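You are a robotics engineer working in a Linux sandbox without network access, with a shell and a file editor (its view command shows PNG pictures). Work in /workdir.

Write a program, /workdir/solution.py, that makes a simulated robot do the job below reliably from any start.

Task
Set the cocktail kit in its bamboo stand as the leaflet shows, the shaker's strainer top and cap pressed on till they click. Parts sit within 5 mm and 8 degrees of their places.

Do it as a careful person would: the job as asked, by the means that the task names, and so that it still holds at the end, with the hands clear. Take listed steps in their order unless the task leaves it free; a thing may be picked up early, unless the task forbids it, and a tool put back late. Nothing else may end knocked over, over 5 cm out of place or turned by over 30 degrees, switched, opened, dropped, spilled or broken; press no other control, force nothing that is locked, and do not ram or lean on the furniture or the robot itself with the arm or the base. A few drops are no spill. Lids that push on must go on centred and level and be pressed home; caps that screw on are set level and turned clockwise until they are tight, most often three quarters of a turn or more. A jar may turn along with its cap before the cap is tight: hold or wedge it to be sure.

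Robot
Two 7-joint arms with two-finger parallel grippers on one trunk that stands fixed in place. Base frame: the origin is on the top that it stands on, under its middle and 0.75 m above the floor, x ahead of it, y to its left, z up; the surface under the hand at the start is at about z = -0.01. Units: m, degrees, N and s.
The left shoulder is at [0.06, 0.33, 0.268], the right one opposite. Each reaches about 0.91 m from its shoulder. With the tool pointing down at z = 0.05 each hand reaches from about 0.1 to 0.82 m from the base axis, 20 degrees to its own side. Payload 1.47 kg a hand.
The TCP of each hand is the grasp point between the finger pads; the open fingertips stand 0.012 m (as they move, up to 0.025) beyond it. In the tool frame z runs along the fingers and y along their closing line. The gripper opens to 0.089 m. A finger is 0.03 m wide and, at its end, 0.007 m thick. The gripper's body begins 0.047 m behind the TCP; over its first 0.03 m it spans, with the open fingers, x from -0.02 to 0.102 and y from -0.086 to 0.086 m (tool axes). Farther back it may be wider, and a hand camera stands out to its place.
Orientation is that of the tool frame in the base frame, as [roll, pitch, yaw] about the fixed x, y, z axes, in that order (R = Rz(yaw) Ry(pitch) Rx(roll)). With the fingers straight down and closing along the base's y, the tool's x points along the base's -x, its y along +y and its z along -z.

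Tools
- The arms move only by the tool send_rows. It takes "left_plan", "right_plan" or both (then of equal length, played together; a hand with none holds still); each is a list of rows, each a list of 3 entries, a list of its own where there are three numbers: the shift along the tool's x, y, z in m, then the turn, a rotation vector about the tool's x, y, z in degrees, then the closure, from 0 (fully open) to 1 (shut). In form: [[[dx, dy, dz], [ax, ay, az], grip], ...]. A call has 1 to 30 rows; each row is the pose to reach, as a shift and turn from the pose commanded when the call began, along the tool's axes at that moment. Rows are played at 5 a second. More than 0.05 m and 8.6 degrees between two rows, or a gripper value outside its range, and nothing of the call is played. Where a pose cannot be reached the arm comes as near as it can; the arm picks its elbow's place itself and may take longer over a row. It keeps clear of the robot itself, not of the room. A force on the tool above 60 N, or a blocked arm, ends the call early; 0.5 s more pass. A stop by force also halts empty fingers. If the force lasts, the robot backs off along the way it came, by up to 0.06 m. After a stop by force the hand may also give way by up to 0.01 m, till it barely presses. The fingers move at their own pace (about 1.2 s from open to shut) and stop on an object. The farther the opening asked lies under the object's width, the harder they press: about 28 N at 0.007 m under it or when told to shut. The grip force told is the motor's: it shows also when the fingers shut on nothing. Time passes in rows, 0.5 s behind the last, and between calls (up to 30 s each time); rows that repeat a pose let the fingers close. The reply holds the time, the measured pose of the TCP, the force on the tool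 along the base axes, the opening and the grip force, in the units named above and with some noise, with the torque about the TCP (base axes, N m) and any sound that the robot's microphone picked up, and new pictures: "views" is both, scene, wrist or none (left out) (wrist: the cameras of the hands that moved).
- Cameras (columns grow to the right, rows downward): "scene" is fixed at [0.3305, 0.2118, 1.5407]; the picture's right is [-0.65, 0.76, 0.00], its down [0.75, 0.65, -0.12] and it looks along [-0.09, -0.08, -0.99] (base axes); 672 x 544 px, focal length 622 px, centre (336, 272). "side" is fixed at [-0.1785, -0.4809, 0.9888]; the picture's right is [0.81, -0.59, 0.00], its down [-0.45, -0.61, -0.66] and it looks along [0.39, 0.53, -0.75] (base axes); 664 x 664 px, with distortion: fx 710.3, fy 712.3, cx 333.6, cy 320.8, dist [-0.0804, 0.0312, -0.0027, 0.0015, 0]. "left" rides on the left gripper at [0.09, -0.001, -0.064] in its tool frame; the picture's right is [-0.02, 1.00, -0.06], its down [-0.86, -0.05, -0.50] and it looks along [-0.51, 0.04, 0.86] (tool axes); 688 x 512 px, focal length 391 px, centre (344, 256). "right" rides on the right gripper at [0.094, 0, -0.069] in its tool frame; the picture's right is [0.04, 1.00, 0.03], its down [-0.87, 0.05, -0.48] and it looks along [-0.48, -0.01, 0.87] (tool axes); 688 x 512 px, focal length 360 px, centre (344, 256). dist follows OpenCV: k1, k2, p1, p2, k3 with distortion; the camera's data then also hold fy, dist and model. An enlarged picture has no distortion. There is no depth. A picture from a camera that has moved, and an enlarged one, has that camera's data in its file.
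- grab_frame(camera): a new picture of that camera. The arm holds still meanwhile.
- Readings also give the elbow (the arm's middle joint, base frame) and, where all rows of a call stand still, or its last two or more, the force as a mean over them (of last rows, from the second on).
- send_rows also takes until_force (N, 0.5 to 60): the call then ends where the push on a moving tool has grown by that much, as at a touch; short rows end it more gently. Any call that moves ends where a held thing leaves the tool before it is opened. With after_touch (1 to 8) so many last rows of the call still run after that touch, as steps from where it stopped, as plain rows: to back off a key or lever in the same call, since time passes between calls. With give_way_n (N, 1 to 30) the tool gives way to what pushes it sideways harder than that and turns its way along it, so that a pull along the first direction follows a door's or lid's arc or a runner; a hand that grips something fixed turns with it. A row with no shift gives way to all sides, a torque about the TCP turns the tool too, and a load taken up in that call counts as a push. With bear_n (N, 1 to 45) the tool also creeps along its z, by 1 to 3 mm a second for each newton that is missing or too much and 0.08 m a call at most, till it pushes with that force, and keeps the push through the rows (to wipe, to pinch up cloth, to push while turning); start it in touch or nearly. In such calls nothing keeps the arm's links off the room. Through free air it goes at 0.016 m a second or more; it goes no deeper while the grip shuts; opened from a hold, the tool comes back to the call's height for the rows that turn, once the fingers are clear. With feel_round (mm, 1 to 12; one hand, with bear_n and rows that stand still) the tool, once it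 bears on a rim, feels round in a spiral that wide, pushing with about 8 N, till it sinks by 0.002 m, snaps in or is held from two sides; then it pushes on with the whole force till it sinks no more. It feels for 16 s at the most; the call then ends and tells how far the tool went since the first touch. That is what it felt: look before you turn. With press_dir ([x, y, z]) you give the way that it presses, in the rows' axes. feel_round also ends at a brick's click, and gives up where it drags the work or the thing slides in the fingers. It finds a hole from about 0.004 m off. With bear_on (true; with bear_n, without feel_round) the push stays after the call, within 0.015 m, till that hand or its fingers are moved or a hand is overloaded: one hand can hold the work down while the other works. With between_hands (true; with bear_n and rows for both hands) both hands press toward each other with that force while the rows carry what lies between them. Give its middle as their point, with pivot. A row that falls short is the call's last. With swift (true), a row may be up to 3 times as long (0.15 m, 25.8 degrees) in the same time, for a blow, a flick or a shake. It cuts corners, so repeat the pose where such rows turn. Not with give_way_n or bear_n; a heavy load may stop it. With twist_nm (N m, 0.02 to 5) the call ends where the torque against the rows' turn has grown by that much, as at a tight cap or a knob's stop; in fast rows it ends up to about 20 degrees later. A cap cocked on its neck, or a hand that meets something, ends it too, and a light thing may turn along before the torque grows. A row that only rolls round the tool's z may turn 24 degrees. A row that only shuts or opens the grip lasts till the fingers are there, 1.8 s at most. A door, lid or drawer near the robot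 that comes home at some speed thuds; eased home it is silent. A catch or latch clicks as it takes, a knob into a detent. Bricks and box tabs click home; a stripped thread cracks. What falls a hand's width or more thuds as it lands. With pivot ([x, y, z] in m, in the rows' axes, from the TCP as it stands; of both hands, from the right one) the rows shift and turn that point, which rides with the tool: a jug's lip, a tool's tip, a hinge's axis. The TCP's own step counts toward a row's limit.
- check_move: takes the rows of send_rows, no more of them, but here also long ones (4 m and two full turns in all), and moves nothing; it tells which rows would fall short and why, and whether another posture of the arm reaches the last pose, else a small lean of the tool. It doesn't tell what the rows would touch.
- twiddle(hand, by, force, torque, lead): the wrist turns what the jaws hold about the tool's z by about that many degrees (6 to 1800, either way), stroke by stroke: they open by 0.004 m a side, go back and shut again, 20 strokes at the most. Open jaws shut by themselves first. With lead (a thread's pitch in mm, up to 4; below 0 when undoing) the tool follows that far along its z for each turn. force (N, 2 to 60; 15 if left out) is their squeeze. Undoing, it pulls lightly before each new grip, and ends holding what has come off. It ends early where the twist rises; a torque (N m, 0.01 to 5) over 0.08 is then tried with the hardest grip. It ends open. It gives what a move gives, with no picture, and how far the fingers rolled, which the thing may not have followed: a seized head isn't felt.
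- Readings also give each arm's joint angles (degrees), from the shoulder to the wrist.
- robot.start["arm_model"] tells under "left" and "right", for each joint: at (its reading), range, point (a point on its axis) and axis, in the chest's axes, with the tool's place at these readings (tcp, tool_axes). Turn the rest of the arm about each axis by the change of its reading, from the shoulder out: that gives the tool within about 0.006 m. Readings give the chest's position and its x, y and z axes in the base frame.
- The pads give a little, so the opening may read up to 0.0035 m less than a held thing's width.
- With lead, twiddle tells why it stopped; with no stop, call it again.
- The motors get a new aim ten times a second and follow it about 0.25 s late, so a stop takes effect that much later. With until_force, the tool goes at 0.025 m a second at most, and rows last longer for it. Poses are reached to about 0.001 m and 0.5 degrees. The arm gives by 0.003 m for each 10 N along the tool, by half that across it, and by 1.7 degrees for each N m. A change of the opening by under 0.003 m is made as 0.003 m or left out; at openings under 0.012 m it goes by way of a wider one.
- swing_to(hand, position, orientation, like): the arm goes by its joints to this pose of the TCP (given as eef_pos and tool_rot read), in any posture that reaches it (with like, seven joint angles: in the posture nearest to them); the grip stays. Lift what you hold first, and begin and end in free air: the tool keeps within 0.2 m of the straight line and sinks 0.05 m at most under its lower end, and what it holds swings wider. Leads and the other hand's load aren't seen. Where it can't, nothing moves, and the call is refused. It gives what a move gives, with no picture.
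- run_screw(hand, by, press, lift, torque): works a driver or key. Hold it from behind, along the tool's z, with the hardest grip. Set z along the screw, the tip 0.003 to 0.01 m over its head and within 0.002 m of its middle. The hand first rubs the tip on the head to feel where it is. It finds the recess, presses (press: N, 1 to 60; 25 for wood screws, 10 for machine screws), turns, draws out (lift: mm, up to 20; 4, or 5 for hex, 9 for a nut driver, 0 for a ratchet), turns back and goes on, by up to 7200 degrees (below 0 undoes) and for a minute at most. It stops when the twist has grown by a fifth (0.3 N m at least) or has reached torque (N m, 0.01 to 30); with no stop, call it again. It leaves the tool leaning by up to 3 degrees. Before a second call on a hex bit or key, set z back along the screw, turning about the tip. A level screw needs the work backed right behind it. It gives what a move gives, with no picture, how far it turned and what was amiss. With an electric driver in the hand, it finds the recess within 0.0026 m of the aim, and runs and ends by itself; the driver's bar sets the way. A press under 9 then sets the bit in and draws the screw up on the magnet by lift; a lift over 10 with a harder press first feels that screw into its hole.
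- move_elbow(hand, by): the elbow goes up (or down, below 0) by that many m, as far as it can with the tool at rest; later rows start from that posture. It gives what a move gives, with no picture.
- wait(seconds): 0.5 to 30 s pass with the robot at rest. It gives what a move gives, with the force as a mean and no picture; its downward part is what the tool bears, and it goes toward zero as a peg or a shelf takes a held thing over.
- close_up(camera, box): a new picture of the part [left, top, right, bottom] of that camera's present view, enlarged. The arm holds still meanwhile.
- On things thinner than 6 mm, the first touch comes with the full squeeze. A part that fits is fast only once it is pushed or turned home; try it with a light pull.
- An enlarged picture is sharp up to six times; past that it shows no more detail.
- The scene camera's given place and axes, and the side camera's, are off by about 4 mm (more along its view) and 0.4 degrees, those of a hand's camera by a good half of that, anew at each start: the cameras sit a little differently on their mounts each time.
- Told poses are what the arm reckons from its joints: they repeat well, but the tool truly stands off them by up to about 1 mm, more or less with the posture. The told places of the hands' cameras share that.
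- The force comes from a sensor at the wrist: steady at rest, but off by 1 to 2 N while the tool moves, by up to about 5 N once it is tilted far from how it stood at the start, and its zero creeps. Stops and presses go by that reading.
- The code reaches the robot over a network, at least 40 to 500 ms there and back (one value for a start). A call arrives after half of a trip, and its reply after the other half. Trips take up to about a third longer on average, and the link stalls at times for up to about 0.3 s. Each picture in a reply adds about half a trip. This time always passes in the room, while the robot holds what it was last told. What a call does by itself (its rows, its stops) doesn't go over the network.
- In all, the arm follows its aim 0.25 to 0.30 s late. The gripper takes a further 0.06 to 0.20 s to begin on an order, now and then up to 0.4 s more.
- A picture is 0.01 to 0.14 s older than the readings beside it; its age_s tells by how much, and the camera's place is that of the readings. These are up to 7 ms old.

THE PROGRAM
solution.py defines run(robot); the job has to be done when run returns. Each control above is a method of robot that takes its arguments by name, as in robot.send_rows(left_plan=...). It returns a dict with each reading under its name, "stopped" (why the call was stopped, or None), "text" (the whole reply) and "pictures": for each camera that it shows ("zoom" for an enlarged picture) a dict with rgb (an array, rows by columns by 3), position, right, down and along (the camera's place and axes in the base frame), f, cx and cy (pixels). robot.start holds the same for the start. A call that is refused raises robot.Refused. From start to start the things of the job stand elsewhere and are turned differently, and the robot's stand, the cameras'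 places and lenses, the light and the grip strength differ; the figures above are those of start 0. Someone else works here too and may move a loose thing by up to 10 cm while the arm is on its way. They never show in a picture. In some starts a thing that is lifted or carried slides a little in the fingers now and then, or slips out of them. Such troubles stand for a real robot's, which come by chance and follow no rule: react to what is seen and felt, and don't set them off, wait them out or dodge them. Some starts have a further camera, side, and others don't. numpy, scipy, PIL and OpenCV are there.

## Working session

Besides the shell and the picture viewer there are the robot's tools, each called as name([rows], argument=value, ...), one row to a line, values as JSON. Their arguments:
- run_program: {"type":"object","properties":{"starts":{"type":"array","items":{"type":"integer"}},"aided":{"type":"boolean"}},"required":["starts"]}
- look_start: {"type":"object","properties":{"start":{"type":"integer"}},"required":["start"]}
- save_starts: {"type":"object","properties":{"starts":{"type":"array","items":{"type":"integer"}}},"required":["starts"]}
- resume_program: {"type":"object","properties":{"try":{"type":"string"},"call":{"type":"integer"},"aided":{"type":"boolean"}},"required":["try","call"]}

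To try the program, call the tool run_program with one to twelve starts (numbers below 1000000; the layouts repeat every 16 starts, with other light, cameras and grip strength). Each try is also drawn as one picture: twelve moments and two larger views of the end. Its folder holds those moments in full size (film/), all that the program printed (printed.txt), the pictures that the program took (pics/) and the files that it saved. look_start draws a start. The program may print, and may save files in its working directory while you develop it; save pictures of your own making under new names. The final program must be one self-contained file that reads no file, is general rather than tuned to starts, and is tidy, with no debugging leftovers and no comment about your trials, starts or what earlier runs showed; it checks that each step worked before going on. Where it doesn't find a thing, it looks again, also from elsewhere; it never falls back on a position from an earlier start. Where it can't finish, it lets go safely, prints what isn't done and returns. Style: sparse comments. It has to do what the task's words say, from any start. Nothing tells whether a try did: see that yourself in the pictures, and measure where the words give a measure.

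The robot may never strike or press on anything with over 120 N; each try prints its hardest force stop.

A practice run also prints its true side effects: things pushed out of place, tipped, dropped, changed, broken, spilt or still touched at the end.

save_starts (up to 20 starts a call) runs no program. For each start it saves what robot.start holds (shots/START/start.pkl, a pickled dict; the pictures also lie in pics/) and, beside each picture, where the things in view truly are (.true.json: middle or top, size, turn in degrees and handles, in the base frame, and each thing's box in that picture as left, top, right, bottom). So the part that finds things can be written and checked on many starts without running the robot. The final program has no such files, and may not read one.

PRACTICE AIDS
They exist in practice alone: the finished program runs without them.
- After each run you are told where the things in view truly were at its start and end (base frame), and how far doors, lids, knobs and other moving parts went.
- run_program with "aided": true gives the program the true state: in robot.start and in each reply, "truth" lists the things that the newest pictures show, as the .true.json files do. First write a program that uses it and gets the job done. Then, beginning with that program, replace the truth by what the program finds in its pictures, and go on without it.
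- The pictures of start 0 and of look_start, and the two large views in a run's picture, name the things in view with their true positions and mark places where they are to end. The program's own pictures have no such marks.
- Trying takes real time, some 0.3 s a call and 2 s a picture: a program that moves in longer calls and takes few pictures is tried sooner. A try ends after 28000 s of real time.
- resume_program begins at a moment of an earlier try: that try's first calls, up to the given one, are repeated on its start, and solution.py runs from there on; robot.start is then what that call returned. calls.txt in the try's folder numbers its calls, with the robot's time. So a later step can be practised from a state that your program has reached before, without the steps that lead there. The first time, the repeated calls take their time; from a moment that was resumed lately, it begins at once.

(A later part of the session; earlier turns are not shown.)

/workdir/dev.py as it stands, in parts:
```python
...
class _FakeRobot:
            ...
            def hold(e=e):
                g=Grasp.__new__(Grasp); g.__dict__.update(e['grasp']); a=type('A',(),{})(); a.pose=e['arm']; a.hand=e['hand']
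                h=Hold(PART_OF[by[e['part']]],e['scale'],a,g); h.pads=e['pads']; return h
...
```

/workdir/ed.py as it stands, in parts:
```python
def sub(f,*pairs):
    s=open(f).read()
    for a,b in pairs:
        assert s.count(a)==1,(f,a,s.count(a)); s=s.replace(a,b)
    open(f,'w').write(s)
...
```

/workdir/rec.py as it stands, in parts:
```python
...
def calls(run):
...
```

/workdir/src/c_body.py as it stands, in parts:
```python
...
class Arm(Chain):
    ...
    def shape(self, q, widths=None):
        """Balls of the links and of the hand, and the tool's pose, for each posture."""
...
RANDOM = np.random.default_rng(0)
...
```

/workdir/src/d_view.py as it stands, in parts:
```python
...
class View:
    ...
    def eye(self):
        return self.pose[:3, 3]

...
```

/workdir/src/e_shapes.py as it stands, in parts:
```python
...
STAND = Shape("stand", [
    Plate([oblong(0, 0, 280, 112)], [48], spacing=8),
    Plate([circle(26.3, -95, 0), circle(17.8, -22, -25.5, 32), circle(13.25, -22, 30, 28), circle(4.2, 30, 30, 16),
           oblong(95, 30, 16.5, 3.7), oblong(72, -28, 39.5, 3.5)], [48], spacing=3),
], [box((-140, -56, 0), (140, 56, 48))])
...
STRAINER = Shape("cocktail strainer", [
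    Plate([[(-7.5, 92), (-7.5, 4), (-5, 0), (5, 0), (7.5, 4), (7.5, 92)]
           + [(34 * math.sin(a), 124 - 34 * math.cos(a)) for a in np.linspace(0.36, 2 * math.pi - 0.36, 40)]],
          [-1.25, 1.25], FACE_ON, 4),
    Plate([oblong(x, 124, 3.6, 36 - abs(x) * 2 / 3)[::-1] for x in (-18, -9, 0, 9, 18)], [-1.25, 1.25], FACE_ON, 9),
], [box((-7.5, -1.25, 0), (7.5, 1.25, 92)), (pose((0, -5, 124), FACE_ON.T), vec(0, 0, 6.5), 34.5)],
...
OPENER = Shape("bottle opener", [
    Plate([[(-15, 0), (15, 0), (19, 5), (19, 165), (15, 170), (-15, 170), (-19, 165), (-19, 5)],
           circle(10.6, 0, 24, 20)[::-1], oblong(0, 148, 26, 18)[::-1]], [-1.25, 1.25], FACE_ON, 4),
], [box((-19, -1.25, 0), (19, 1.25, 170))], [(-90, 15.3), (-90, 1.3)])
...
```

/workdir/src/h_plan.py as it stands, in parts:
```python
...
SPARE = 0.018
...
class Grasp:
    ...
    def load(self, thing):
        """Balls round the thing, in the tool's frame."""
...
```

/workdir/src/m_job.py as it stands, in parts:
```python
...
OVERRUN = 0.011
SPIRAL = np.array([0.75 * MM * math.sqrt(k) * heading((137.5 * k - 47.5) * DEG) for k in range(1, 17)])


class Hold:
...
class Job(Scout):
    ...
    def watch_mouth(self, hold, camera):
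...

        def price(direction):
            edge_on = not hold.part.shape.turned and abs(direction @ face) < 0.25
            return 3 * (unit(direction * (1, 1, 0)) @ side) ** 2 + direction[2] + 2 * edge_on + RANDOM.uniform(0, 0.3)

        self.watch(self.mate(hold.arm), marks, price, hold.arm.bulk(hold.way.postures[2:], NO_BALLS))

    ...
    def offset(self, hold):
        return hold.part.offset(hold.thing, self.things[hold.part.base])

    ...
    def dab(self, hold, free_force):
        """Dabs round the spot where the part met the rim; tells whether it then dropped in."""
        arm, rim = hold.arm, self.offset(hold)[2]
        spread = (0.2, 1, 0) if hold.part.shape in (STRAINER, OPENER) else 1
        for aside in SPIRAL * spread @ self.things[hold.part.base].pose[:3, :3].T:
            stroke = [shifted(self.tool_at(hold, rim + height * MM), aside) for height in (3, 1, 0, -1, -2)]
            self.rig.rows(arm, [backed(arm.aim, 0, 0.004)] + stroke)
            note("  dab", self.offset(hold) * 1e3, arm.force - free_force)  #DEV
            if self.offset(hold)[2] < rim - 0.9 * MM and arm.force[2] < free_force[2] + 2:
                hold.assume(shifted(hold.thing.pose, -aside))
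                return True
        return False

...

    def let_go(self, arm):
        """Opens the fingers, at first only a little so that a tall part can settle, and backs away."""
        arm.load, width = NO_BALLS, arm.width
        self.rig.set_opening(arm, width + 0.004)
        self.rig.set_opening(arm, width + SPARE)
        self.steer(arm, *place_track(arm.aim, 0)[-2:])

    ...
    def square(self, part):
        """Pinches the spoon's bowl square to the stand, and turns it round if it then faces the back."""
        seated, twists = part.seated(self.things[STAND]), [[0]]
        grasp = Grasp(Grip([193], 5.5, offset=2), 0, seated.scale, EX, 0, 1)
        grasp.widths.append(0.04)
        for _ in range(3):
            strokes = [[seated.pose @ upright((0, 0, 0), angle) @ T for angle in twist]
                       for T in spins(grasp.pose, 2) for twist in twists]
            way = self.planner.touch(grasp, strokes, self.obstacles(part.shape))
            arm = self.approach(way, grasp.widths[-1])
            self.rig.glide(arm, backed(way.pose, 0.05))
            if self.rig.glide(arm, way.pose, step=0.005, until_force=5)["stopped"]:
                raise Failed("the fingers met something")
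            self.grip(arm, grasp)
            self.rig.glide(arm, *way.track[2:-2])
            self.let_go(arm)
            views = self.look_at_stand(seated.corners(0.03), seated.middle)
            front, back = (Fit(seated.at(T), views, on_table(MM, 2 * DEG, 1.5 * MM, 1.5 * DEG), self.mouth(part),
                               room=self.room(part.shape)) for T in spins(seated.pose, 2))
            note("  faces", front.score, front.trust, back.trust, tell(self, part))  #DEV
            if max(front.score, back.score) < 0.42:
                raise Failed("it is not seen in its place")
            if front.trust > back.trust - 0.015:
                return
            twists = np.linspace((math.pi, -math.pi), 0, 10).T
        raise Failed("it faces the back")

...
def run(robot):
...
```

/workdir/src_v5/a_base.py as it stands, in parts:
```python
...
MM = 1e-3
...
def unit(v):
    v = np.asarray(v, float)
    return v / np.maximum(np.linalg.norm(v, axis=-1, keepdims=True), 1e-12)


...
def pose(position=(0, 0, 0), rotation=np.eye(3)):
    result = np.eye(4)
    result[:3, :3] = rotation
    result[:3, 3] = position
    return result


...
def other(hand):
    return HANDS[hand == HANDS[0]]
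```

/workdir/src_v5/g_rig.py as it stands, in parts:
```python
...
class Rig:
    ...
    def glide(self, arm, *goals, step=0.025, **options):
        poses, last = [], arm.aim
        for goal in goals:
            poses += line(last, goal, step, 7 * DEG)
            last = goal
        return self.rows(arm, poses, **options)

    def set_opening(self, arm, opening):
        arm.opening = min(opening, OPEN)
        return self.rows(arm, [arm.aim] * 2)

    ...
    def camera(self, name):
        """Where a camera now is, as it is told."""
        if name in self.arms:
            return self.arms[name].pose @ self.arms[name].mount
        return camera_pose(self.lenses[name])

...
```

View /workdir/v/m.png

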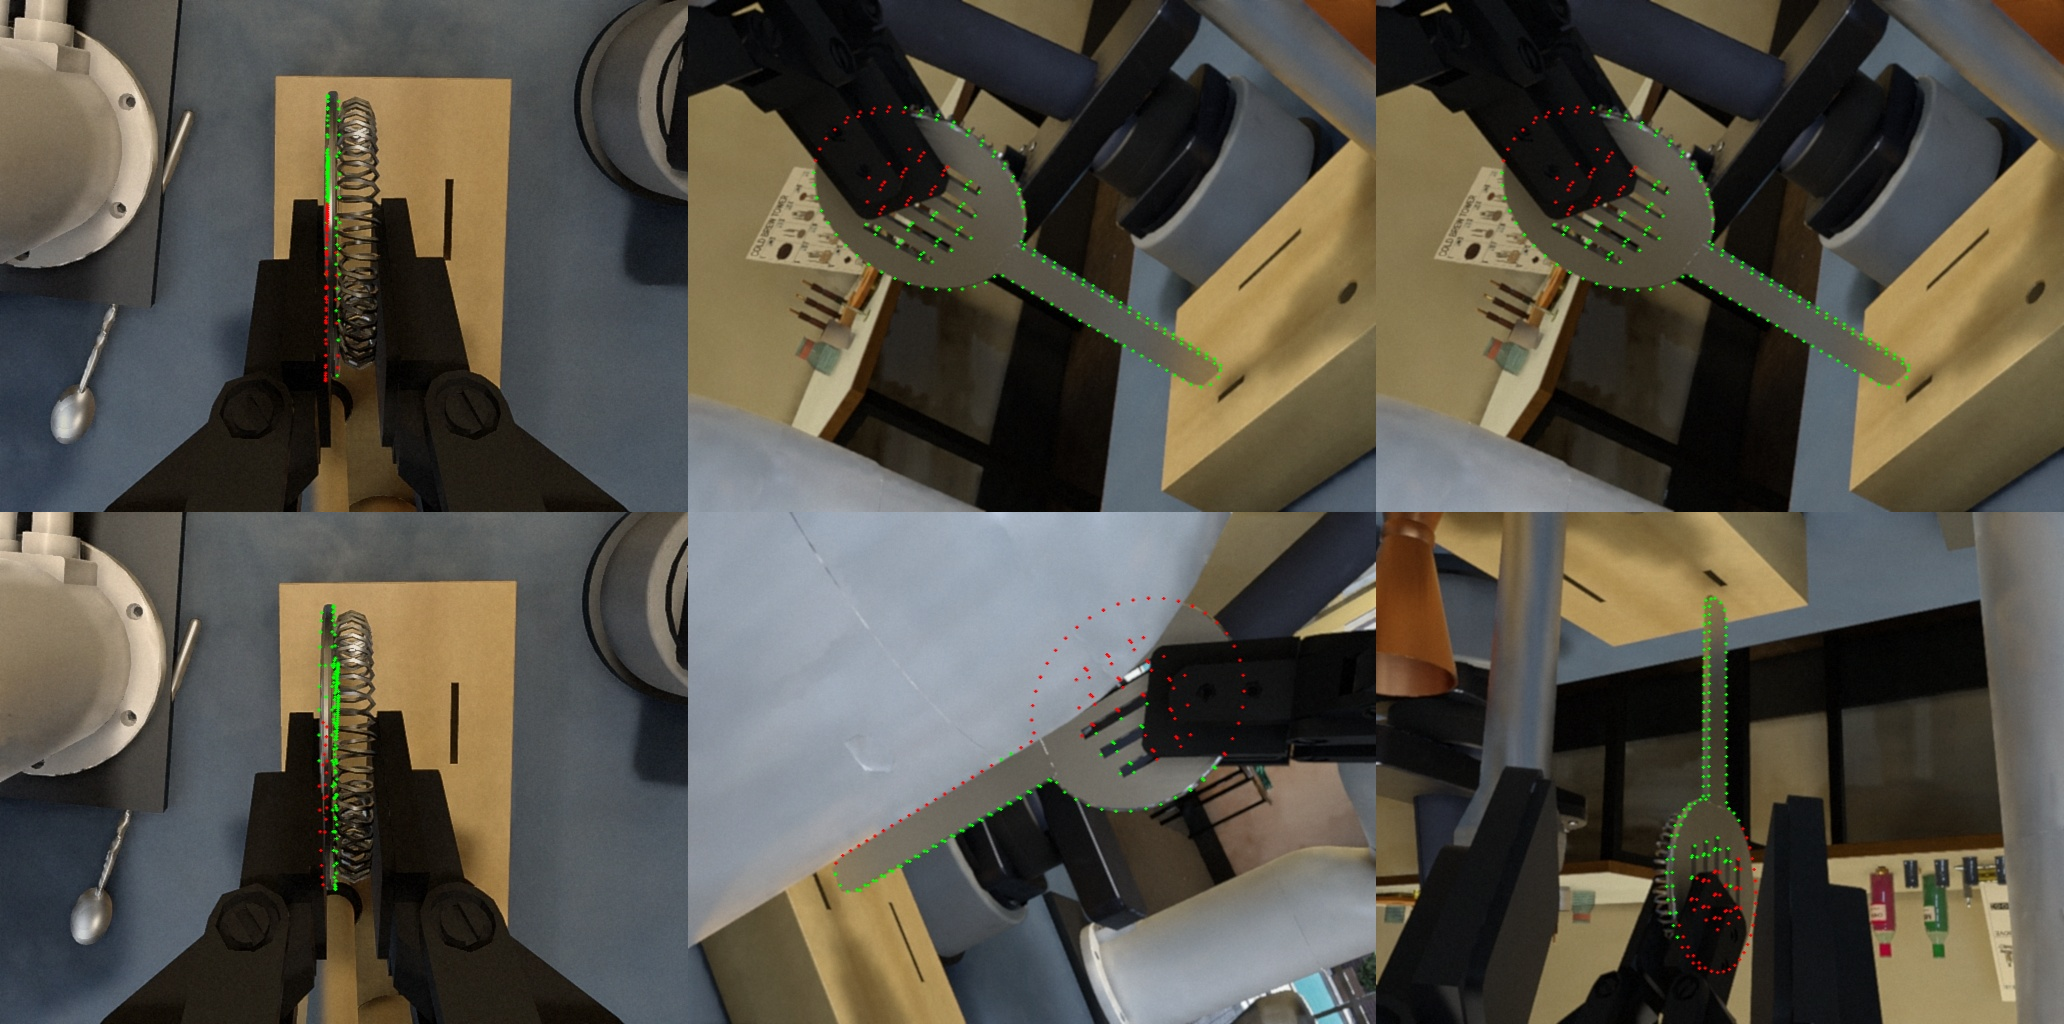

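```bash
cd /workdir; ls shots | tr '\n' ' '; cat > /tmp/c.py <<'E'
import rec, json, glob, numpy as np, sys, re
from scipy.spatial.transform import Rotation as Ro
np.set_printoptions(precision=1, suppress=True, linewidth=220)
def go(run,hand,ok,rng):
    n=int(run.split('start')[1])%16
    C=rec.calls(run)
    f=glob.glob(f'shots/{n}/pics/*scene*.true.json')+glob.glob(f'shots/{n+16}/pics/*scene*.true.json')
    T=json.load(open(f[0])); T=T['things'] if isinstance(T,dict) and 'things' in T else T
    st=[t for t in T if 'stand' in json.dumps(t)[:80]][0]; print(st)
    return C,st
C,st=go('026_start152','left',595,None)
E
./py /tmp/c.py
```

```text
0 1 10 11 12 13 14 15 16 1603 17 18 19 2 20 21 22 23 24 25 26 27 28 29 3 30 31 32 3214 4 48 5 6 7 8 9 {'name': 'bamboo stand', 'centre': [0.139, -0.142, 0.015], 'size': [0.264, 0.106, 0.045], 'yaw': -175.0, 'tilt': 0, 'foot_top_z': [-0.008, 0.037], 'box': [277, 238, 383, 405]}
```

```bash
cd /workdir && cat >> /tmp/c.py <<'E'
def P(i,h='left'):
    r=C[i][2]; T=np.eye(4); T[:3,3]=r[h+'_eef_pos']; T[:3,:3]=Ro.from_euler('xyz',r[h+'_tool_rot'],degrees=True).as_matrix(); return T
s=st['size'][0]/.28; R=Ro.from_euler('z',st['yaw']+0.4,degrees=True).as_matrix()
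mouth=np.array([*st['centre'][:2],0])+R@np.array([.095,.030,0])*s
Tb=P(404); To=P(595)
# foot 142 mm under the tcp
foot_ok=np.array([*mouth[:2],To[2,3]-0.150*s,1]); f=np.linalg.inv(To)@foot_ok; print('foot in tool',f*1e3)
for i in [373,404,429,454,479,513,540,566,595,596]+list(range(405,421)):
    T=P(i); print(i,(R.T@((T@f)[:3]-foot_ok[:3]))*1e3, np.degrees(Ro.from_matrix(T[:3,:3]@To[:3,:3].T).as_rotvec()@R), np.array(C[i][2]['left_ft_force'])@R, np.round(np.array(C[i][2]['left_torque'])@R,2).tolist())
for i in range(360,600):
    n,k,r=C[i]
    if n in('close_up','grab_frame') and k['camera']=='right':
        p=list(r['pictures'].values())[0]; d=R.T@(np.array(p['position'])-foot_ok[:3]); print(i,d*1e3,end='; ')
E
./py /tmp/c.py
```

```text
{'name': 'bamboo stand', 'centre': [0.139, -0.142, 0.015], 'size': [0.264, 0.106, 0.045], 'yaw': -175.0, 'tilt': 0, 'foot_top_z': [-0.008, 0.037], 'box': [277, 238, 383, 405]}
foot in tool [ -58.    -1.3  129.8 1000. ]
373 [ 3.2 -3.7  7.3] [-1.6 -1.3  0.6] [1.9 1.4 0.7] [-0.2, 0.27, -0.12]
404 [ 3.1 -4.1  7.1] [-1.7 -1.3  0.6] [1.6 1.9 1. ] [-0.27, 0.27, -0.15]
429 [ 2.6 -4.2  7.1] [-1.7 -1.3  0.6] [1.7 1.8 0.7] [-0.23, 0.22, -0.14]
454 [ 3.9 -5.2  7.1] [-2.  -1.9  1.6] [1.7 1.8 0.8] [-0.26, 0.26, -0.15]
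479 [ 1.8 -3.3  7.1] [-1.7 -1.2  0.4] [2.  2.1 1.2] [-0.26, 0.28, -0.17]
513 [ 4.5 -5.2  7.2] [-2.1 -1.9  1.5] [2.2 2.  0.8] [-0.28, 0.29, -0.17]
540 [ 2.5 -3.6  7. ] [-1.6 -1.3  0.8] [2.2 1.9 1.1] [-0.25, 0.34, -0.15]
566 [ 0.9 -3.3  6.9] [-1.7 -0.2  0.3] [2.1 1.8 0.9] [-0.26, 0.3, -0.14]
595 [-0. -0.  0.] [0. 0. 0.] [2.4 1.6 0.6] [-0.23, 0.36, -0.12]
596 [ -0.3   0.5 -29. ] [-0.  -0.  -0.1] [2.5 1.6 1. ] [-0.23, 0.34, -0.1]
405 [ 2.8 -3.1  7.2] [-1.8 -1.4  0.5] [1.5 0.8 4.5] [-0.3, 0.19, -0.14]
406 [ 2.7 -4.5  7.2] [-1.8 -1.4  0.5] [1.4 1.2 4.4] [-0.35, 0.2, -0.16]
407 [ 3.  -3.8  7.2] [-1.8 -1.4  0.5] [1.3 0.7 4.5] [-0.31, 0.15, -0.13]
408 [ 1.6 -3.2  7.1] [-1.7 -1.2  0.7] [0.8 0.9 4.5] [-0.31, 0.28, -0.14]
409 [ 2.9 -5.7  7.1] [-1.7 -1.4  0.6] [1.4 1.1 3.7] [-0.31, 0.2, -0.14]
410 [ 2.9 -2.2  7. ] [-1.8 -1.4  0.6] [1.4 1.  4.4] [-0.33, 0.19, -0.15]
411 [ 2.4 -4.   7.1] [-1.7 -1.4  0.6] [1.3 1.2 4.2] [-0.35, 0.16, -0.16]
412 [ 3.1 -4.8  7.2] [-1.8 -1.4  0.6] [1.3 0.8 4.6] [-0.33, 0.17, -0.14]
413 [ 2.9 -1.7  7.1] [-1.7 -1.4  0.6] [1.4 1.1 3.4] [-0.27, 0.23, -0.13]
414 [ 2.3 -5.9  7. ] [-1.8 -1.4  0.5] [1.5 1.1 4.3] [-0.36, 0.2, -0.16]
415 [ 3.1 -2.7  7. ] [-1.8 -1.4  0.5] [1.3 1.  4.5] [-0.33, 0.18, -0.15]
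416 [ 2.2 -3.2  7.2] [-1.8 -1.4  0.5] [1.3 1.  4.4] [-0.35, 0.16, -0.16]
417 [ 3.  -5.8  7.1] [-1.7 -1.4  0.6] [1.3 1.1 4. ] [-0.34, 0.17, -0.15]
418 [ 3.3 -0.8  7.2] [-1.8 -1.5  0.5] [1.7 0.9 4.4] [-0.32, 0.11, -0.13]
419 [ 1.9 -5.3  7. ] [-1.8 -1.4  0.5] [1.6 1.2 4.1] [-0.36, 0.21, -0.15]
420 [ 3.3 -4.5  7.1] [-1.8 -1.4  0.5] [1.4 1.  4.5] [-0.35, 0.2, -0.15]
369 [-195.2  237.8  159.2]; 372 [-195.3  237.7  159.2]; 391 [-195.3  237.7  159.2]; 394 [-195.3  237.7  159.2]; 397 [-195.3  237.7  159.2]; 400 [-195.3  237.7  159.2]; 403 [-195.3  237.7  159.2]; 422 [-195.3  237.7  159.2]; 425 [-195.3  237.7  159.2]; 428 [-195.3  237.7  159.2]; 447 [-195.3  237.7  159.2]; 450 [-195.3  237.7  159.2]; 453 [-195.3  237.7  159.2]; 472 [-195.3  237.7  159.2]; 475 [-195.3  237.7  159.2]; 478 [-195.3  237.7  159.2]; 497 [-195.3  237.7  159.2]; 500 [-195.3  237.7  159.2]; 506 [-195.3  237.7  159.2]; 509 [-195.3  237.7  159.2]; 512 [-195.3  237.7  159.2]; 531 [-195.3  237.7  159.2]; 534 [-195.3  237.7  159.2]; 539 [-89.7 295.5 159.1]; 558 [-89.7 295.5 159.2]; 561 [-89.7 295.5 159.1]; 565 [-271.2  145.   158.4]; 584 [-271.2  145.   158.4]; 587 [-271.2  145.   158.4]; 591 [-89.7 294.7 159.1]; 594 [-89.6 294.6 159.2]; 
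```

```bash
cd /workdir && cp -r src src_v6 && cat > /tmp/e24.py <<'E'
from ed import sub
f='src/m_job.py'
sub(f,
("""for k in range(1, 17)])
""","""for k in range(1, 17)])
TO_AND_FRO = np.array([(-1) ** k * (k // 2) * 0.65 * MM for k in range(2, 18)])
"""),
("""        def price(direction):
            edge_on = not hold.part.shape.turned and abs(direction @ face) < 0.25
            return 3 * (unit(direction * (1, 1, 0)) @ side) ** 2 + direction[2] + 2 * edge_on + RANDOM.uniform(0, 0.3)
""","""        def price(direction):
            edge_on = not hold.part.shape.turned and abs(direction @ face) < 0.25
            in_line = (unit(direction * (1, 1, 0)) @ side) ** 2
            return 3 * in_line + 8 * in_line ** 8 + direction[2] + 2 * edge_on + RANDOM.uniform(0, 0.3)
"""),
("""        arm, rim = hold.arm, self.offset(hold)[2]
        spread = (0.2, 1, 0) if hold.part.shape in (STRAINER, OPENER) else 1
        for aside in SPIRAL * spread @ self.things[hold.part.base].pose[:3, :3].T:
""","""        arm, rim, asides = hold.arm, self.offset(hold)[2], SPIRAL
        if hold.part.shape in (STRAINER, OPENER):
            # A slot is crossed along the watching camera's line of sight, where the measure is least sure.
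            along, across, _ = self.things[STAND].pose[:3, :3].T
            sight = self.rig.camera(other(arm.hand))[:3, 3] - self.mouth(hold.part)
            asides = np.outer(TO_AND_FRO, across + along * np.clip(sight @ along / (sight @ across), -1, 1))
        for aside in asides:
"""),
("""    def let_go(self, arm):
""","""    def let_go(self, arm, spare=SPARE):
"""),
("""        self.rig.set_opening(arm, width + SPARE)
""","""        self.rig.set_opening(arm, width + spare)
"""),
("""            self.rig.glide(arm, *way.track[2:-2])
            self.let_go(arm)
""","""            if len(twists) > 1:
                self.rig.glide(arm, *way.track[2:-2])
            self.let_go(arm, 0.04)  # Wide enough to pull the bowl off a pad that it clings to.
"""),
("""        grasp.widths.append(0.04)
""","""        grasp.widths.append(0.045)
"""))
E
./py /tmp/e24.py; cat exp/mem.py; cat src/j_work.py | sed -n 1,86p
```

```text
import sys,os,resource,time
from rec import *
src,run,upto=sys.argv[1],sys.argv[2],int(sys.argv[3])
G={'__name__':'sol'}; text=open(src).read(); d='/tmp/rp%d'%os.getpid(); os.makedirs(d,exist_ok=True); os.chdir(d)
exec(compile(text,'sol','exec'),G); G['keep']=lambda *a:None
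print('base',resource.getrusage(0).ru_maxrss//1024); t=time.process_time()
try: G['run'](Replay(run,upto))
except End as e: print(e)
print('peak',resource.getrusage(0).ru_maxrss//1024,'cpu %.1f'%(time.process_time()-t)); print(''.join(l[:90]+'\n' for l in open('notes.txt') if 'found' in l))


# ---------------------------------------------------- moving and looking

LOOK_GAPS = vec(0.04, 0.04, 0.04, 0.035)


def looking_at(arm, point, direction, distance, roll):
    """The tool pose that shows the point from this direction, above the fingers in the picture."""
    camera = frame(point + direction * distance, -direction, np.cross(EZ, direction))
    return camera @ pose(rotation=turn(EZ * roll) @ turn(EX * -8 * DEG)) @ inverse(arm.mount)


class Bench:
    """The robot among the things that it knows of."""

    def __init__(self, robot):
        self.rig = Rig(robot)
        self.arms = self.rig.arms
        self.planner = Planner(self.arms)
        self.things = {}
        self.unexplored, self.surroundings = [], []
        self.floor = 0.0

    def mate(self, arm):
        return self.arms[other(arm.hand)]

    def room(self, *without, extra=()):
        things = [thing for shape, thing in self.things.items() if shape not in (TABLE, *without)]
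        return Room(self.floor, [solid for thing in things for solid in thing.solids()] + list(extra))

    def obstacles(self, *without):
        return self.room(*without, extra=self.unexplored + self.surroundings)

    def steer(self, arm, *goals):
        """Moves a hand straight through the goals, as far as its joints allow."""
        q, poses = arm.q, []
        for T in (T for a, b in zip((arm.aim, *goals), goals) for T in line(a, b, 0.02, 7 * DEG)):
            (q,), (reached,) = arm.solve(T, q)
            if not reached or arm.slack(q) < min(JOINT_SLACK / 2, arm.slack(arm.q)):
                break
            poses.append(T)
        if poses:
            self.rig.rows(arm, poses)

    def travel(self, arm, goal):
        """Swings the arm to a posture round everything in the way."""
        refusals = 0
        for _ in range(14):
            path = find_path(arm, goal, self.obstacles(), self.mate(arm).bulk(), detour=refusals > 1)
            if path is None:
                break
            stops = [q for a, b in zip([arm.q] + path, path) for q in short_swings(arm, a, b)]
            if refusals % 2:
                stops.insert(0, (arm.q + stops[0]) / 2)
            try:
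                if all(self.rig.swing(arm, q) for q in stops) or np.allclose(arm.aim, arm.forward(goal)):
                    return
            except Refusal:
                note("refused")  #DEV
                refusals += 1
        raise Blocked(f"the {arm.hand} arm found no way")

    def park(self, arm):
        for posture in self.planner.parks[arm.hand]:
            try:
                return self.travel(arm, posture)
            except Blocked:
                continue

    def enter(self, way):
        """Takes an arm to the beginning of its way, with the other arm out of it."""
        arm, mate = way.arm, self.mate(way.arm)
        try:
            swept = arm.bulk(np.vstack([np.linspace(arm.q, way.postures[0], 8)[2:], way.postures[2::2]]))
            if ball_gap(mate.bulk()[len(mate.column):], swept) < (0.03 if len(arm.load) else 0.15):
                self.travel(mate, way.park)
            self.travel(arm, way.postures[0])
        except Blocked:
            self.park(arm)
            self.travel(mate, way.park)
            self.travel(arm, way.postures[0])
        if np.abs(arm.q - way.postures[0]).max() > 8 * DEG and not self.can_follow(arm, way.track, way.room):
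            raise Blocked(f"the {arm.hand} arm came in another posture")

    def can_follow(self, arm, track, room):
```

```bash
cd /workdir && python3 build.py dev exp/e5.py && sed -i 's/l\[:90\]/l[:170]/' exp/mem.py && ./py exp/mem.py solution.py 026_start156 72; python3 - <<'E'
import json,glob
T=json.load(open(glob.glob('/workdir/shots/12/pics/*scene*.true.json')[0]))
T=T['things'] if isinstance(T,dict) else T
for t in T: print(t['name'],t.get('centre'),t.get('size'),t.get('yaw'))
E
grep -h -m3 "found \['leaflet" runs/0[12]*/notes.txt | awk '{print $5}' | cut -d/ -f2 | cut -d+ -f1 | sort | uniq -c | tr '\n' ' '; sed -n '/^LEAFLET/,/^TABLE/p' src/e_shapes.py
```

```text
2481 lines
base 92
end
peak 444 cpu 21.6
[31 42] found ['stand 0.90/0.87+0.00 [337. 290.  23.] [0. 1.]', 'stand 0.90/0.87+0.00 [337. 290.  23.] [0. 1.]']

[31 42] found ['leaflet 0.60/0.47+0.00 [ 438. -340.  116.] [0. 1.]', 'leaflet 0.61/0.45+0.00 [ 536. -333.  118.] [0. 1.]']

[53 66] found ['stand 0.98/0.95+0.00 [336. 290.  24.] [0. 1.]', 'stand 0.98/0.95+0.00 [336. 290.  24.] [0. 1.]']

[53 66] found ['leaflet 0.63/0.45+0.00 [223. 753. 124.] [0. 1.]', 'leaflet 0.59/0.42+0.00 [195. 757. 116.] [0. 1.]']

[72 96] found ['shaker tin 0.88/0.82+0.04 [300. 523.  42.] [0. 1.]', 'shaker tin 0.46/0.42+0.00 [ 273. -171.   15.] [-1.   0.1]']

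[72 96] found ['strainer top 0.77/0.69+0.04 [ 92. 155.  17.] [0. 1.]', 'strainer top 0.58/0.55+0.00 [ 301. -156.   17.] [ 0. -1.]']

[72 96] found ['jigger 0.90/0.82+0.04 [214. 234.  35.] [0. 1.]', 'jigger 0.42/0.35+0.00 [130. 351.   9.] [-1.  0.]']

[72 96] found ['cocktail strainer 0.97/0.93+0.04 [ 262. -145.   13.] [-1.  0.]', 'cocktail strainer 0.96/0.92+0.00 [ 262. -145.    2.] [1. 0.]']

[72 96] found ['bottle opener 0.94/0.90+0.04 [ 233. -213.    7.] [-1.  0.]', 'bottle opener 0.87/0.84+0.00 [ 232. -214.    2.] [-1.  0.]']

[72 96] found ['muddler 0.81/0.74+0.04 [266. -22.  15.] [-1.  0.]', 'muddler 0.79/0.74+0.00 [266. -22.  14.] [-1.  0.]']

[72 96] found ['bar spoon 0.76/0.67+0.04 [269. -74.   8.] [-1.  0.]', 'bar spoon 0.62/0.55+0.00 [270. -73.  -2.] [-1.  0.]']

[72 96] found ['tool rest 0.66/0.62+0.04 [ 261. -122.    5.] [0. 1.]', 'tool rest 0.56/0.52+0.12 [ 261. -125.    5.] [0. 1.]']

[72 96] found ['shaker cap 0.77/0.66+0.04 [146. 241.   4.] [0. 1.]', 'shaker cap 0.78/0.66+0.00 [147. 241.   3.] [ 0. -1.]']


bamboo stand [0.336, 0.29, 0.015] [0.268, 0.107, 0.046] 99.0
shaker tin [0.3, 0.522, 0.043] [0.057, 0.057, 0.1] -94.0
copper jigger [0.214, 0.233, 0.035] [0.04, 0.04, 0.084] -67.0
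muddler [0.267, -0.023, 0.015] [0.029, 0.029, 0.172] -100.0
bar spoon [0.27, -0.074, 0.008] [0.022, 0.007, 0.202] -100.0
cocktail strainer [0.261, -0.145, 0.012] [0.066, 0.012, 0.152] -108.0
flat bottle opener [0.233, -0.214, 0.007] [0.036, 0.002, 0.163] -93.0
strainer top [0.093, 0.155, 0.017] [0.064, 0.064, 0.05] -8.0
shaker cap [0.147, 0.24, 0.004] [0.038, 0.038, 0.023] 19.0
leaflet [0.574, 0.487, 0.123] [0.412, 0.189, 0.26] -89.0
tool rest [0.262, -0.122, 0.003] [0.239, 0.086, 0.022] -100.0
      1 0.33       1 0.45       1 0.47       1 0.58       1 0.59       1 0.62       1 0.64       1 0.65       3 0.66       1 0.68       1 0.70       4 0.71       5 0.72       5 0.73       6 0.75       3 0.76       1 0.77       2 0.78       3 0.79       7 0.80       2 0.81       2 0.82       1 0.83       4 0.84       4 0.85       2 0.86       1 0.87       1 0.88 LEAFLET = Shape("leaflet", [
    Plate([oblong(0, 155.5, 422, 303), oblong(127, 51, 138, 54)], [0], BOARD[:3, :3].T, 12, origin=BOARD[:3, 3]),
    Plate([[(-202, v), (202, v)] for v in (100, 188, 276)] + [[(u, 100), (u, 276)] for u in (-101, 0, 101)],
          [0], BOARD[:3, :3].T, 25, closed=False, origin=BOARD[:3, 3]),
], [(BOARD @ pose((0, 154, -2)), vec(211, 154, 4), 0.0), box((-211, -97, 0), (211, 97, 8)),
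    box((-130, -20, 0), (130, 80, 120)), box((-130, 15, 0), (130, 55, 200))])


class Thing:
    """A shape at a pose, at a scale."""

    def __init__(self, shape, T, scale):
        self.shape, self.pose, self.scale = shape, T, scale

    def at(self, T):
        return Thing(self.shape, T, self.scale)

    def set_on(self, floor):
        return self.at(shifted(self.pose, EZ * (floor - self.edges(EX * 100)[0][:, 2].min())))

    def point(self, local):
        return apply(self.pose, np.asarray(local) * self.scale)

    @property
    def middle(self):
        return self.point(self.shape.middle)

    @property
    def is_round(self):
        """Whether it looks alike from all sides as it stands."""
        return self.shape.turned and abs(self.pose[2, 2]) > 0.9

    @property
    def radius(self):
        return np.linalg.norm((self.corners() - self.middle)[:, :2], axis=1).max()

    def corners(self, margin=0.0):
        corners = self.point(self.shape.corners)
        return (corners[:, None] + margin * np.vstack([np.eye(3), -np.eye(3)])).reshape(-1, 3)

    def solids(self):
        return place_solids(self.pose, self.shape.solids, self.scale)

    def edges(self, eye):
        points, tangents = self.shape.edges(apply(inverse(self.pose), eye) / self.scale)
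        return self.point(points), tangents @ self.pose[:3, :3].T

    def dashes(self, eye):
        points, tangents = self.edges(eye)
        return np.stack([points - 0.002 * tangents, points + 0.002 * tangents], 1)
```

```bash
cd /workdir && grep -m3 "found \['leaflet" runs/0[12]*/notes.txt | awk '{split($5,a,"/"); split(a[2],b,"+"); if (b[1]<0.67) print}' | cut -c1-150; P=runs/026_start156/pics; ls $P/*.png | sort -t/ -k4 -n | sed -n 1,24p | tr '\n' ' '; python3 mont.py v/m.png 4 0.6 $(ls $P/*.png | sort -t/ -k4 -n | grep -v "/000_" | sed -n 1,12p); cat src/i_find.py
```

```text
runs/012_start100/notes.txt:[28 34] found ['leaflet 0.84+0.00 [622. 288. 141.] [0. 1.]', 'leaflet 0.84+0.00 [622. 288. 142.] [0. 1.]']
runs/012_start101/notes.txt:[28 40] found ['leaflet 0.79+0.00 [653. 444. 120.] [0. 1.]', 'leaflet 0.78+0.00 [653. 444. 120.] [0. 1.]']
runs/012_start102/notes.txt:[28 33] found ['leaflet 0.79+0.00 [595. 256. 128.] [0. 1.]', 'leaflet 0.77+0.00 [593. 258. 130.] [0. 1.]']
runs/012_start103/notes.txt:[28 36] found ['leaflet 0.79+0.00 [620. 228. 125.] [0. 1.]', 'leaflet 0.79+0.00 [620. 228. 125.] [0. 1.]']
runs/015_start104/notes.txt:[30 37] found ['leaflet 0.88+0.00 [510. 121. 138.] [0. 1.]', 'leaflet 0.85+0.00 [511. 121. 137.] [0. 1.]']
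runs/015_start105/notes.txt:[29 39] found ['leaflet 0.75+0.00 [627. 224. 136.] [0. 1.]', 'leaflet 0.73+0.00 [628. 225. 133.] [0. 1.]']
runs/015_start106/notes.txt:[28 38] found ['leaflet 0.85+0.00 [526. 439. 130.] [0. 1.]', 'leaflet 0.85+0.00 [525. 442. 132.] [0. 1.]']
runs/015_start107/notes.txt:[28 35] found ['leaflet 0.84+0.00 [580. 271. 142.] [0. 1.]', 'leaflet 0.82+0.00 [586. 272. 134.] [0. 1.]']
runs/015_start108/notes.txt:[31 39] found ['leaflet 0.86+0.00 [572. 490. 123.] [0. 1.]', 'leaflet 0.86+0.00 [573. 490. 124.] [0. 1.]']
runs/015_start109/notes.txt:[29 40] found ['leaflet 0.85+0.00 [621. 112. 119.] [0. 1.]', 'leaflet 0.84+0.00 [620. 112. 120.] [0. 1.]']
runs/016_start110/notes.txt:[28 43] found ['leaflet 0.86+0.00 [ 425. -550.  120.] [0. 1.]', 'leaflet 0.85+0.00 [ 427. -552.  120.] [0. 1.]']
runs/016_start111/notes.txt:[28 35] found ['leaflet 0.87+0.00 [619. 282. 117.] [0. 1.]', 'leaflet 0.59+0.00 [ 253. -554.  111.] [0. 1.]']
runs/016_start112/notes.txt:[28 38] found ['leaflet 0.80+0.00 [553. 389. 125.] [0. 1.]', 'leaflet 0.80+0.00 [553. 389. 125.] [0. 1.]']
runs/016_start113/notes.txt:[28 34] found ['leaflet 0.84+0.00 [565. 444. 130.] [0. 1.]', 'leaflet 0.84+0.00 [565. 444. 129.] [0. 1.]']
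runs/016_start114/notes.txt:[28 32] found ['leaflet 0.85+0.00 [575. 265. 129.] [0. 1.]', 'leaflet 0.85+0.00 [575. 265. 130.] [0. 1.]']
runs/016_start115/notes.txt:[28 35] found ['leaflet 0.85+0.00 [ 328. -573.  146.] [0. 1.]', 'leaflet 0.85+0.00 [ 328. -573.  146.] [0. 1.]']
runs/019_start209/notes.txt:[28 34] found ['leaflet 0.74/0.66+0.00 [573. 444. 125.] [0. 1.]', 'leaflet 0.74/0.66+0.00 [573. 444. 125.] [0. 1.]']
runs/021_start123/notes.txt:[28 34] found ['leaflet 0.70/0.62+0.00 [577. 274. 129.] [0. 1.]', 'leaflet 0.67/0.60+0.00 [578. 262. 127.] [0. 1.]']
runs/021_start128/notes.txt:[28 44] found ['leaflet 0.50/0.33+0.00 [ 412. -491.  129.] [0. 1.]', 'leaflet 0.48/0.32+0.00 [427. 628. 111.] [0. 1.]']
runs/022_start130/notes.txt:[28 35] found ['leaflet 0.77/0.64+0.00 [578. 261. 132.] [0. 1.]', 'leaflet 0.77/0.63+0.00 [578. 261. 133.] [0. 1.]']
runs/025_start213/notes.txt:[28 35] found ['leaflet 0.70/0.65+0.00 [663. 436. 120.] [0. 1.]', 'leaflet 0.57/0.47+0.00 [673. 435. 122.] [0. 1.]']
runs/025_start216/notes.txt:[30 45] found ['leaflet 0.64/0.59+0.00 [521. 121. 127.] [0. 1.]', 'leaflet 0.63/0.57+0.00 [513. 123. 130.] [0. 1.]']
runs/026_start151/notes.txt:[28 36] found ['leaflet 0.76/0.66+0.00 [618. 233. 136.] [0. 1.]', 'leaflet 0.76/0.64+0.00 [615. 232. 136.] [0. 1.]']
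runs/026_start152/notes.txt:[30 36] found ['leaflet 0.72/0.66+0.00 [508. 121. 139.] [0. 1.]', 'leaflet 0.67/0.56+0.00 [513. 120. 131.] [0. 1.]']
runs/026_start155/notes.txt:[28 34] found ['leaflet 0.65/0.58+0.00 [575. 273. 136.] [0. 1.]', 'leaflet 0.63/0.57+0.00 [576. 274. 131.] [0. 1.]']
runs/026_start156/notes.txt:[31 42] found ['leaflet 0.60/0.47+0.00 [ 438. -340.  116.] [0. 1.]', 'leaflet 0.61/0.45+0.00 [ 536. -333.  118.] [0. 1.]']
runs/026_start156/notes.txt:[53 66] found ['leaflet 0.63/0.45+0.00 [223. 753. 124.] [0. 1.]', 'leaflet 0.59/0.42+0.00 [195. 757. 116.] [0. 1.]']
runs/026_start156/pics/000_left.png runs/026_start156/pics/000_right.png runs/026_start156/pics/000_scene.png runs/026_start156/pics/000_side.png runs/026_start156/pics/009_scene.png runs/026_start156/pics/010_right.png runs/026_start156/pics/011_left.png runs/026_start156/pics/012_side.png runs/026_start156/pics/015_left.png runs/026_start156/pics/019_left.png runs/026_start156/pics/022_left.png runs/026_start156/pics/029_right.png runs/026_start156/pics/032_right.png runs/026_start156/pics/036_right.png runs/026_start156/pics/041_left.png runs/026_start156/pics/044_left.png runs/026_start156/pics/048_left.png runs/026_start156/pics/053_right.png runs/026_start156/pics/056_right.png runs/026_start156/pics/060_right.png runs/026_start156/pics/062_scene.png runs/026_start156/pics/063_side.png runs/026_start156/pics/067_zoom.png runs/026_start156/pics/070_zoom.png 

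# ---------------------------------------------------------- finding things

BINS = 8
FULL_MARK = 127
BOX_EDGES = np.array([(a, b) for a, b in itertools.combinations(SIGNS, 2) if a @ b == 1])


class Traces:
    """How well some views agree on level edges, by place and direction, on a grid over the table.

    What lies behind the hiding things, or on the given lines, is left out.
    """

    def __init__(self, views, area, step, hiding=(), lines=()):
        self.low, self.step = area.min(0)[:2], step
        x, y = (np.arange(a, b, step) for a, b in zip(self.low, area.max(0)))
        self.cells = np.stack(np.broadcast_arrays(x[:, None], y, 0), -1)
        self.masks = {view: view.free.copy() for view in views if view.eye[2] > 0.2}
        for view, mask in self.masks.items():
            for thing in hiding:
                cv2.fillConvexPoly(mask, cv2.convexHull(view.whole_pixels(thing.edges(view.eye)[0])), 0)
            for ends in lines:
                cv2.polylines(mask, list(view.whole_pixels(ends)), False, 0)
        self.levels = {}

    def level(self, k):
        if k not in self.levels:
            total = np.zeros((BINS, *self.cells.shape[:2]), np.float32)
            witnesses = np.ones_like(total[0])
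            for view, mask in self.masks.items():
                pixels, runs, strength = view.edgels
                points, ahead = (view.on_level(p, k * self.step)[:, :2] for p in (pixels, pixels + runs))
                bins = np.floor(np.arctan2(*(ahead - points).T[::-1]) * BINS / math.pi).astype(int)
                i, j = np.round((points - self.low) / self.step).astype(int).T
                on = (i >= 0) & (j >= 0) & (i < total.shape[1]) & (j < total.shape[2])
                marks = np.zeros_like(total)
                marks[(bins[on, None] + (0, 1)) % BINS, i[on, None], j[on, None]] = strength[on, None]
                seen = sample(cv2.erode(mask, None, iterations=2), view.project(self.cells + k * self.step * EZ))
                witnesses += seen
                for sheet, mark in zip(total, marks):
                    wide = np.maximum(mark, 0.75 * cv2.dilate(mark, None))
                    sheet += seen * (wide - 0.7 * cv2.blur(wide, (15, 15)))
            self.levels[k] = np.round(FULL_MARK * total / witnesses).astype(np.int8)
        return self.levels[k]

    def match(self, thing, yaws):
        """For each cell, how well the thing's outline fits with its middle there, and at which yaw."""
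        points, tangents = thing.edges(thing.middle + vec(0.01, 0, 1))
        flat = np.flatnonzero(np.abs(tangents[:, 2]) < 0.7)
        flat = flat[np.linspace(0, len(flat) - 1, 64).astype(int)]
        arms, angles = points[flat] - thing.middle, np.arctan2(tangents[flat, 1], tangents[flat, 0])
        sheets = [self.level(round(z / self.step)) for z in points[flat, 2]]
        rows, columns = self.cells.shape[:2]
        best, best_yaw = np.zeros((2, rows, columns), np.float32)
        for yaw in yaws:
            total = np.zeros((rows, columns), np.int16)
            offsets = np.round(arms @ turn(EZ * yaw).T / self.step).astype(int)
            bins = np.round((angles + yaw) * BINS / math.pi).astype(int) % BINS
            for sheet, (i, j, _), b in zip(sheets, offsets, bins):
                if abs(i) < rows and abs(j) < columns:
                    overlap = sheet[b, max(i, 0):rows + i, max(j, 0):columns + j]
                    total[max(-i, 0):rows - i, max(-j, 0):columns - j] += overlap
            best_yaw[total > best] = yaw
            best = np.maximum(best, total)
        return best / (FULL_MARK * len(flat)), best_yaw

    def guesses(self, thing):
        """The likeliest places for a thing that rests as this one does, each with its merit."""
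        turns = 1 if thing.is_round else math.ceil(4 * thing.radius / self.step)
        merit, yaws = self.match(thing, np.arange(turns) * 2 * math.pi / turns)
        peaks = np.argwhere((merit == ndimage.maximum_filter(merit, 7)) & (merit > 0.05))
        centred = shifted(thing.pose, -thing.middle * (1, 1, 0))
        return [(merit[i, j], thing.at(upright(self.cells[i, j], yaws[i, j]) @ centred))
                for i, j in peaks[np.argsort(-merit[tuple(peaks.T)])[:200]]]


def best_views(views, thing, room, count=4):
    def worth(view):
        points = thing.edges(view.eye)[0][::6]
        return (view.shows(points) & room.shows(view.eye, points)).mean() ** 2 / view.pixel_size(thing.middle)

    return sorted(views, key=worth, reverse=True)[:count]


def on_top_of(table, points, overhang=0.0):
    return (np.abs(apply(inverse(table.pose), points)[..., :2]) < TABLE.corners[-1, :2] + overhang).all()


def has_room(thing, known, overhang=0.0):
    """Whether the thing would be on the table and not inside another one."""
    points = thing.edges(thing.middle + EZ)[0]
    if TABLE in known and not on_top_of(known[TABLE], points, overhang):
        return False
    room = Room(-1, [solid for shape in known if shape is not TABLE for solid in known[shape].solids()])
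    return bool((room.solid_distance(np.vstack([points, (points + thing.middle) / 2]), 0.01) < 0).mean() < 0.15)


def search(traces, thing, known, doubt):
    """The best fits of a thing that rests as this one does, anywhere on the traces' grid."""
    room = Room(-1, [solid for shape in known if shape not in (TABLE, REST) for solid in known[shape].solids()])
    ways = on_table(traces.step, 0 if thing.is_round else 1.5 * traces.step / thing.radius, 2 * doubt,
                    scale=0.03 * (doubt > MM))
    possible = ((merit, guess) for merit, guess in traces.guesses(thing) if has_room(guess, known))
    likeliest = list(itertools.islice(possible, 4))
    return [Fit(guess, best_views(traces.masks, guess, room), ways, room=room, doubt=doubt, starts=8)
            for merit, guess in likeliest if merit >= 0.7 * likeliest[0][0]]
```

View /workdir/v/m.png

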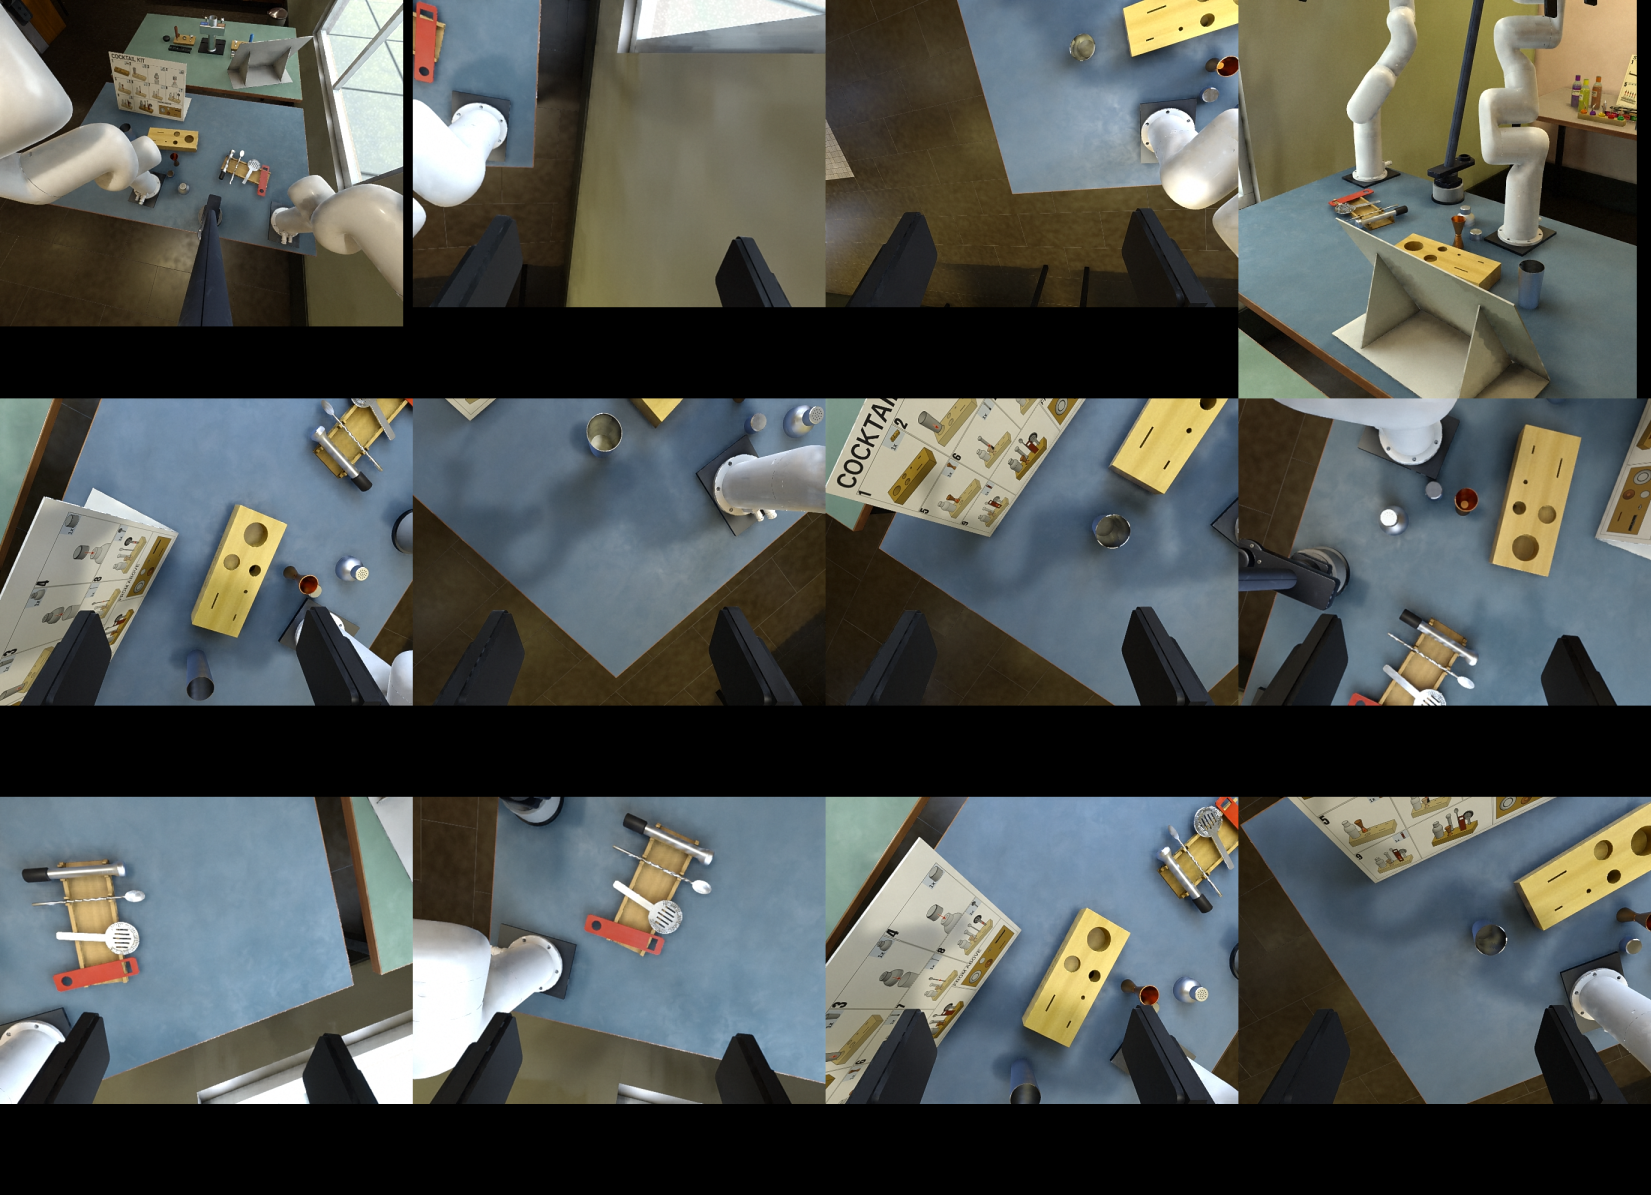

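```bash
cd /workdir && cat > /tmp/e25.py <<'E'
from ed import sub
sub('src/i_find.py',
("if has_room(guess, known))","if has_room(guess, known, 4 * traces.step))"),
("def has_room(thing, known, overhang=0.0):","def has_room(thing, known, overhang):"))
E
grep -n "has_room" src/*.py; ./py /tmp/e25.py; python3 build.py dev exp/e5.py; awk 'length>120' src/i_find.py;  ./py exp/mem.py solution.py 026_start156 32 & ./py exp/mem.py solution.py 021_start128 29; wait
```

```text
src/i_find.py:91:def has_room(thing, known, overhang=0.0):
src/i_find.py:105:    possible = ((merit, guess) for merit, guess in traces.guesses(thing) if has_room(guess, known))
src/k_scout.py:132:            if len(tried) < 24 and nearby < 8 and has_room(guess, self.things, 0.4 * shape.length):
src/k_scout.py:138:                if has_room(guess, self.things, 0.4 * shape.length) and on_top_of(self.things[TABLE], guess.middle):
2481 lines
base 91
end
peak 273 cpu 3.1
[31 42] found ['stand 0.90/0.87+0.00 [337. 290.  23.] [0. 1.]', 'stand 0.90/0.87+0.00 [337. 290.  23.] [0. 1.]']

[31 42] found ['leaflet 0.60/0.47+0.00 [ 438. -340.  116.] [0. 1.]', 'leaflet 0.61/0.45+0.00 [ 536. -333.  118.] [0. 1.]']


base 91
end
peak 276 cpu 3.2
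[28 44] found ['stand 0.86/0.83+0.00 [273.  74.  17.] [0. 1.]', 'stand 0.86/0.83+0.00 [273.  74.  17.] [0. 1.]']

[28 44] found ['leaflet 0.53/0.34+0.00 [ 496. -490.  116.] [0. 1.]', 'leaflet 0.51/0.34+0.00 [ 459. -494.  117.] [0. 1.]']
```

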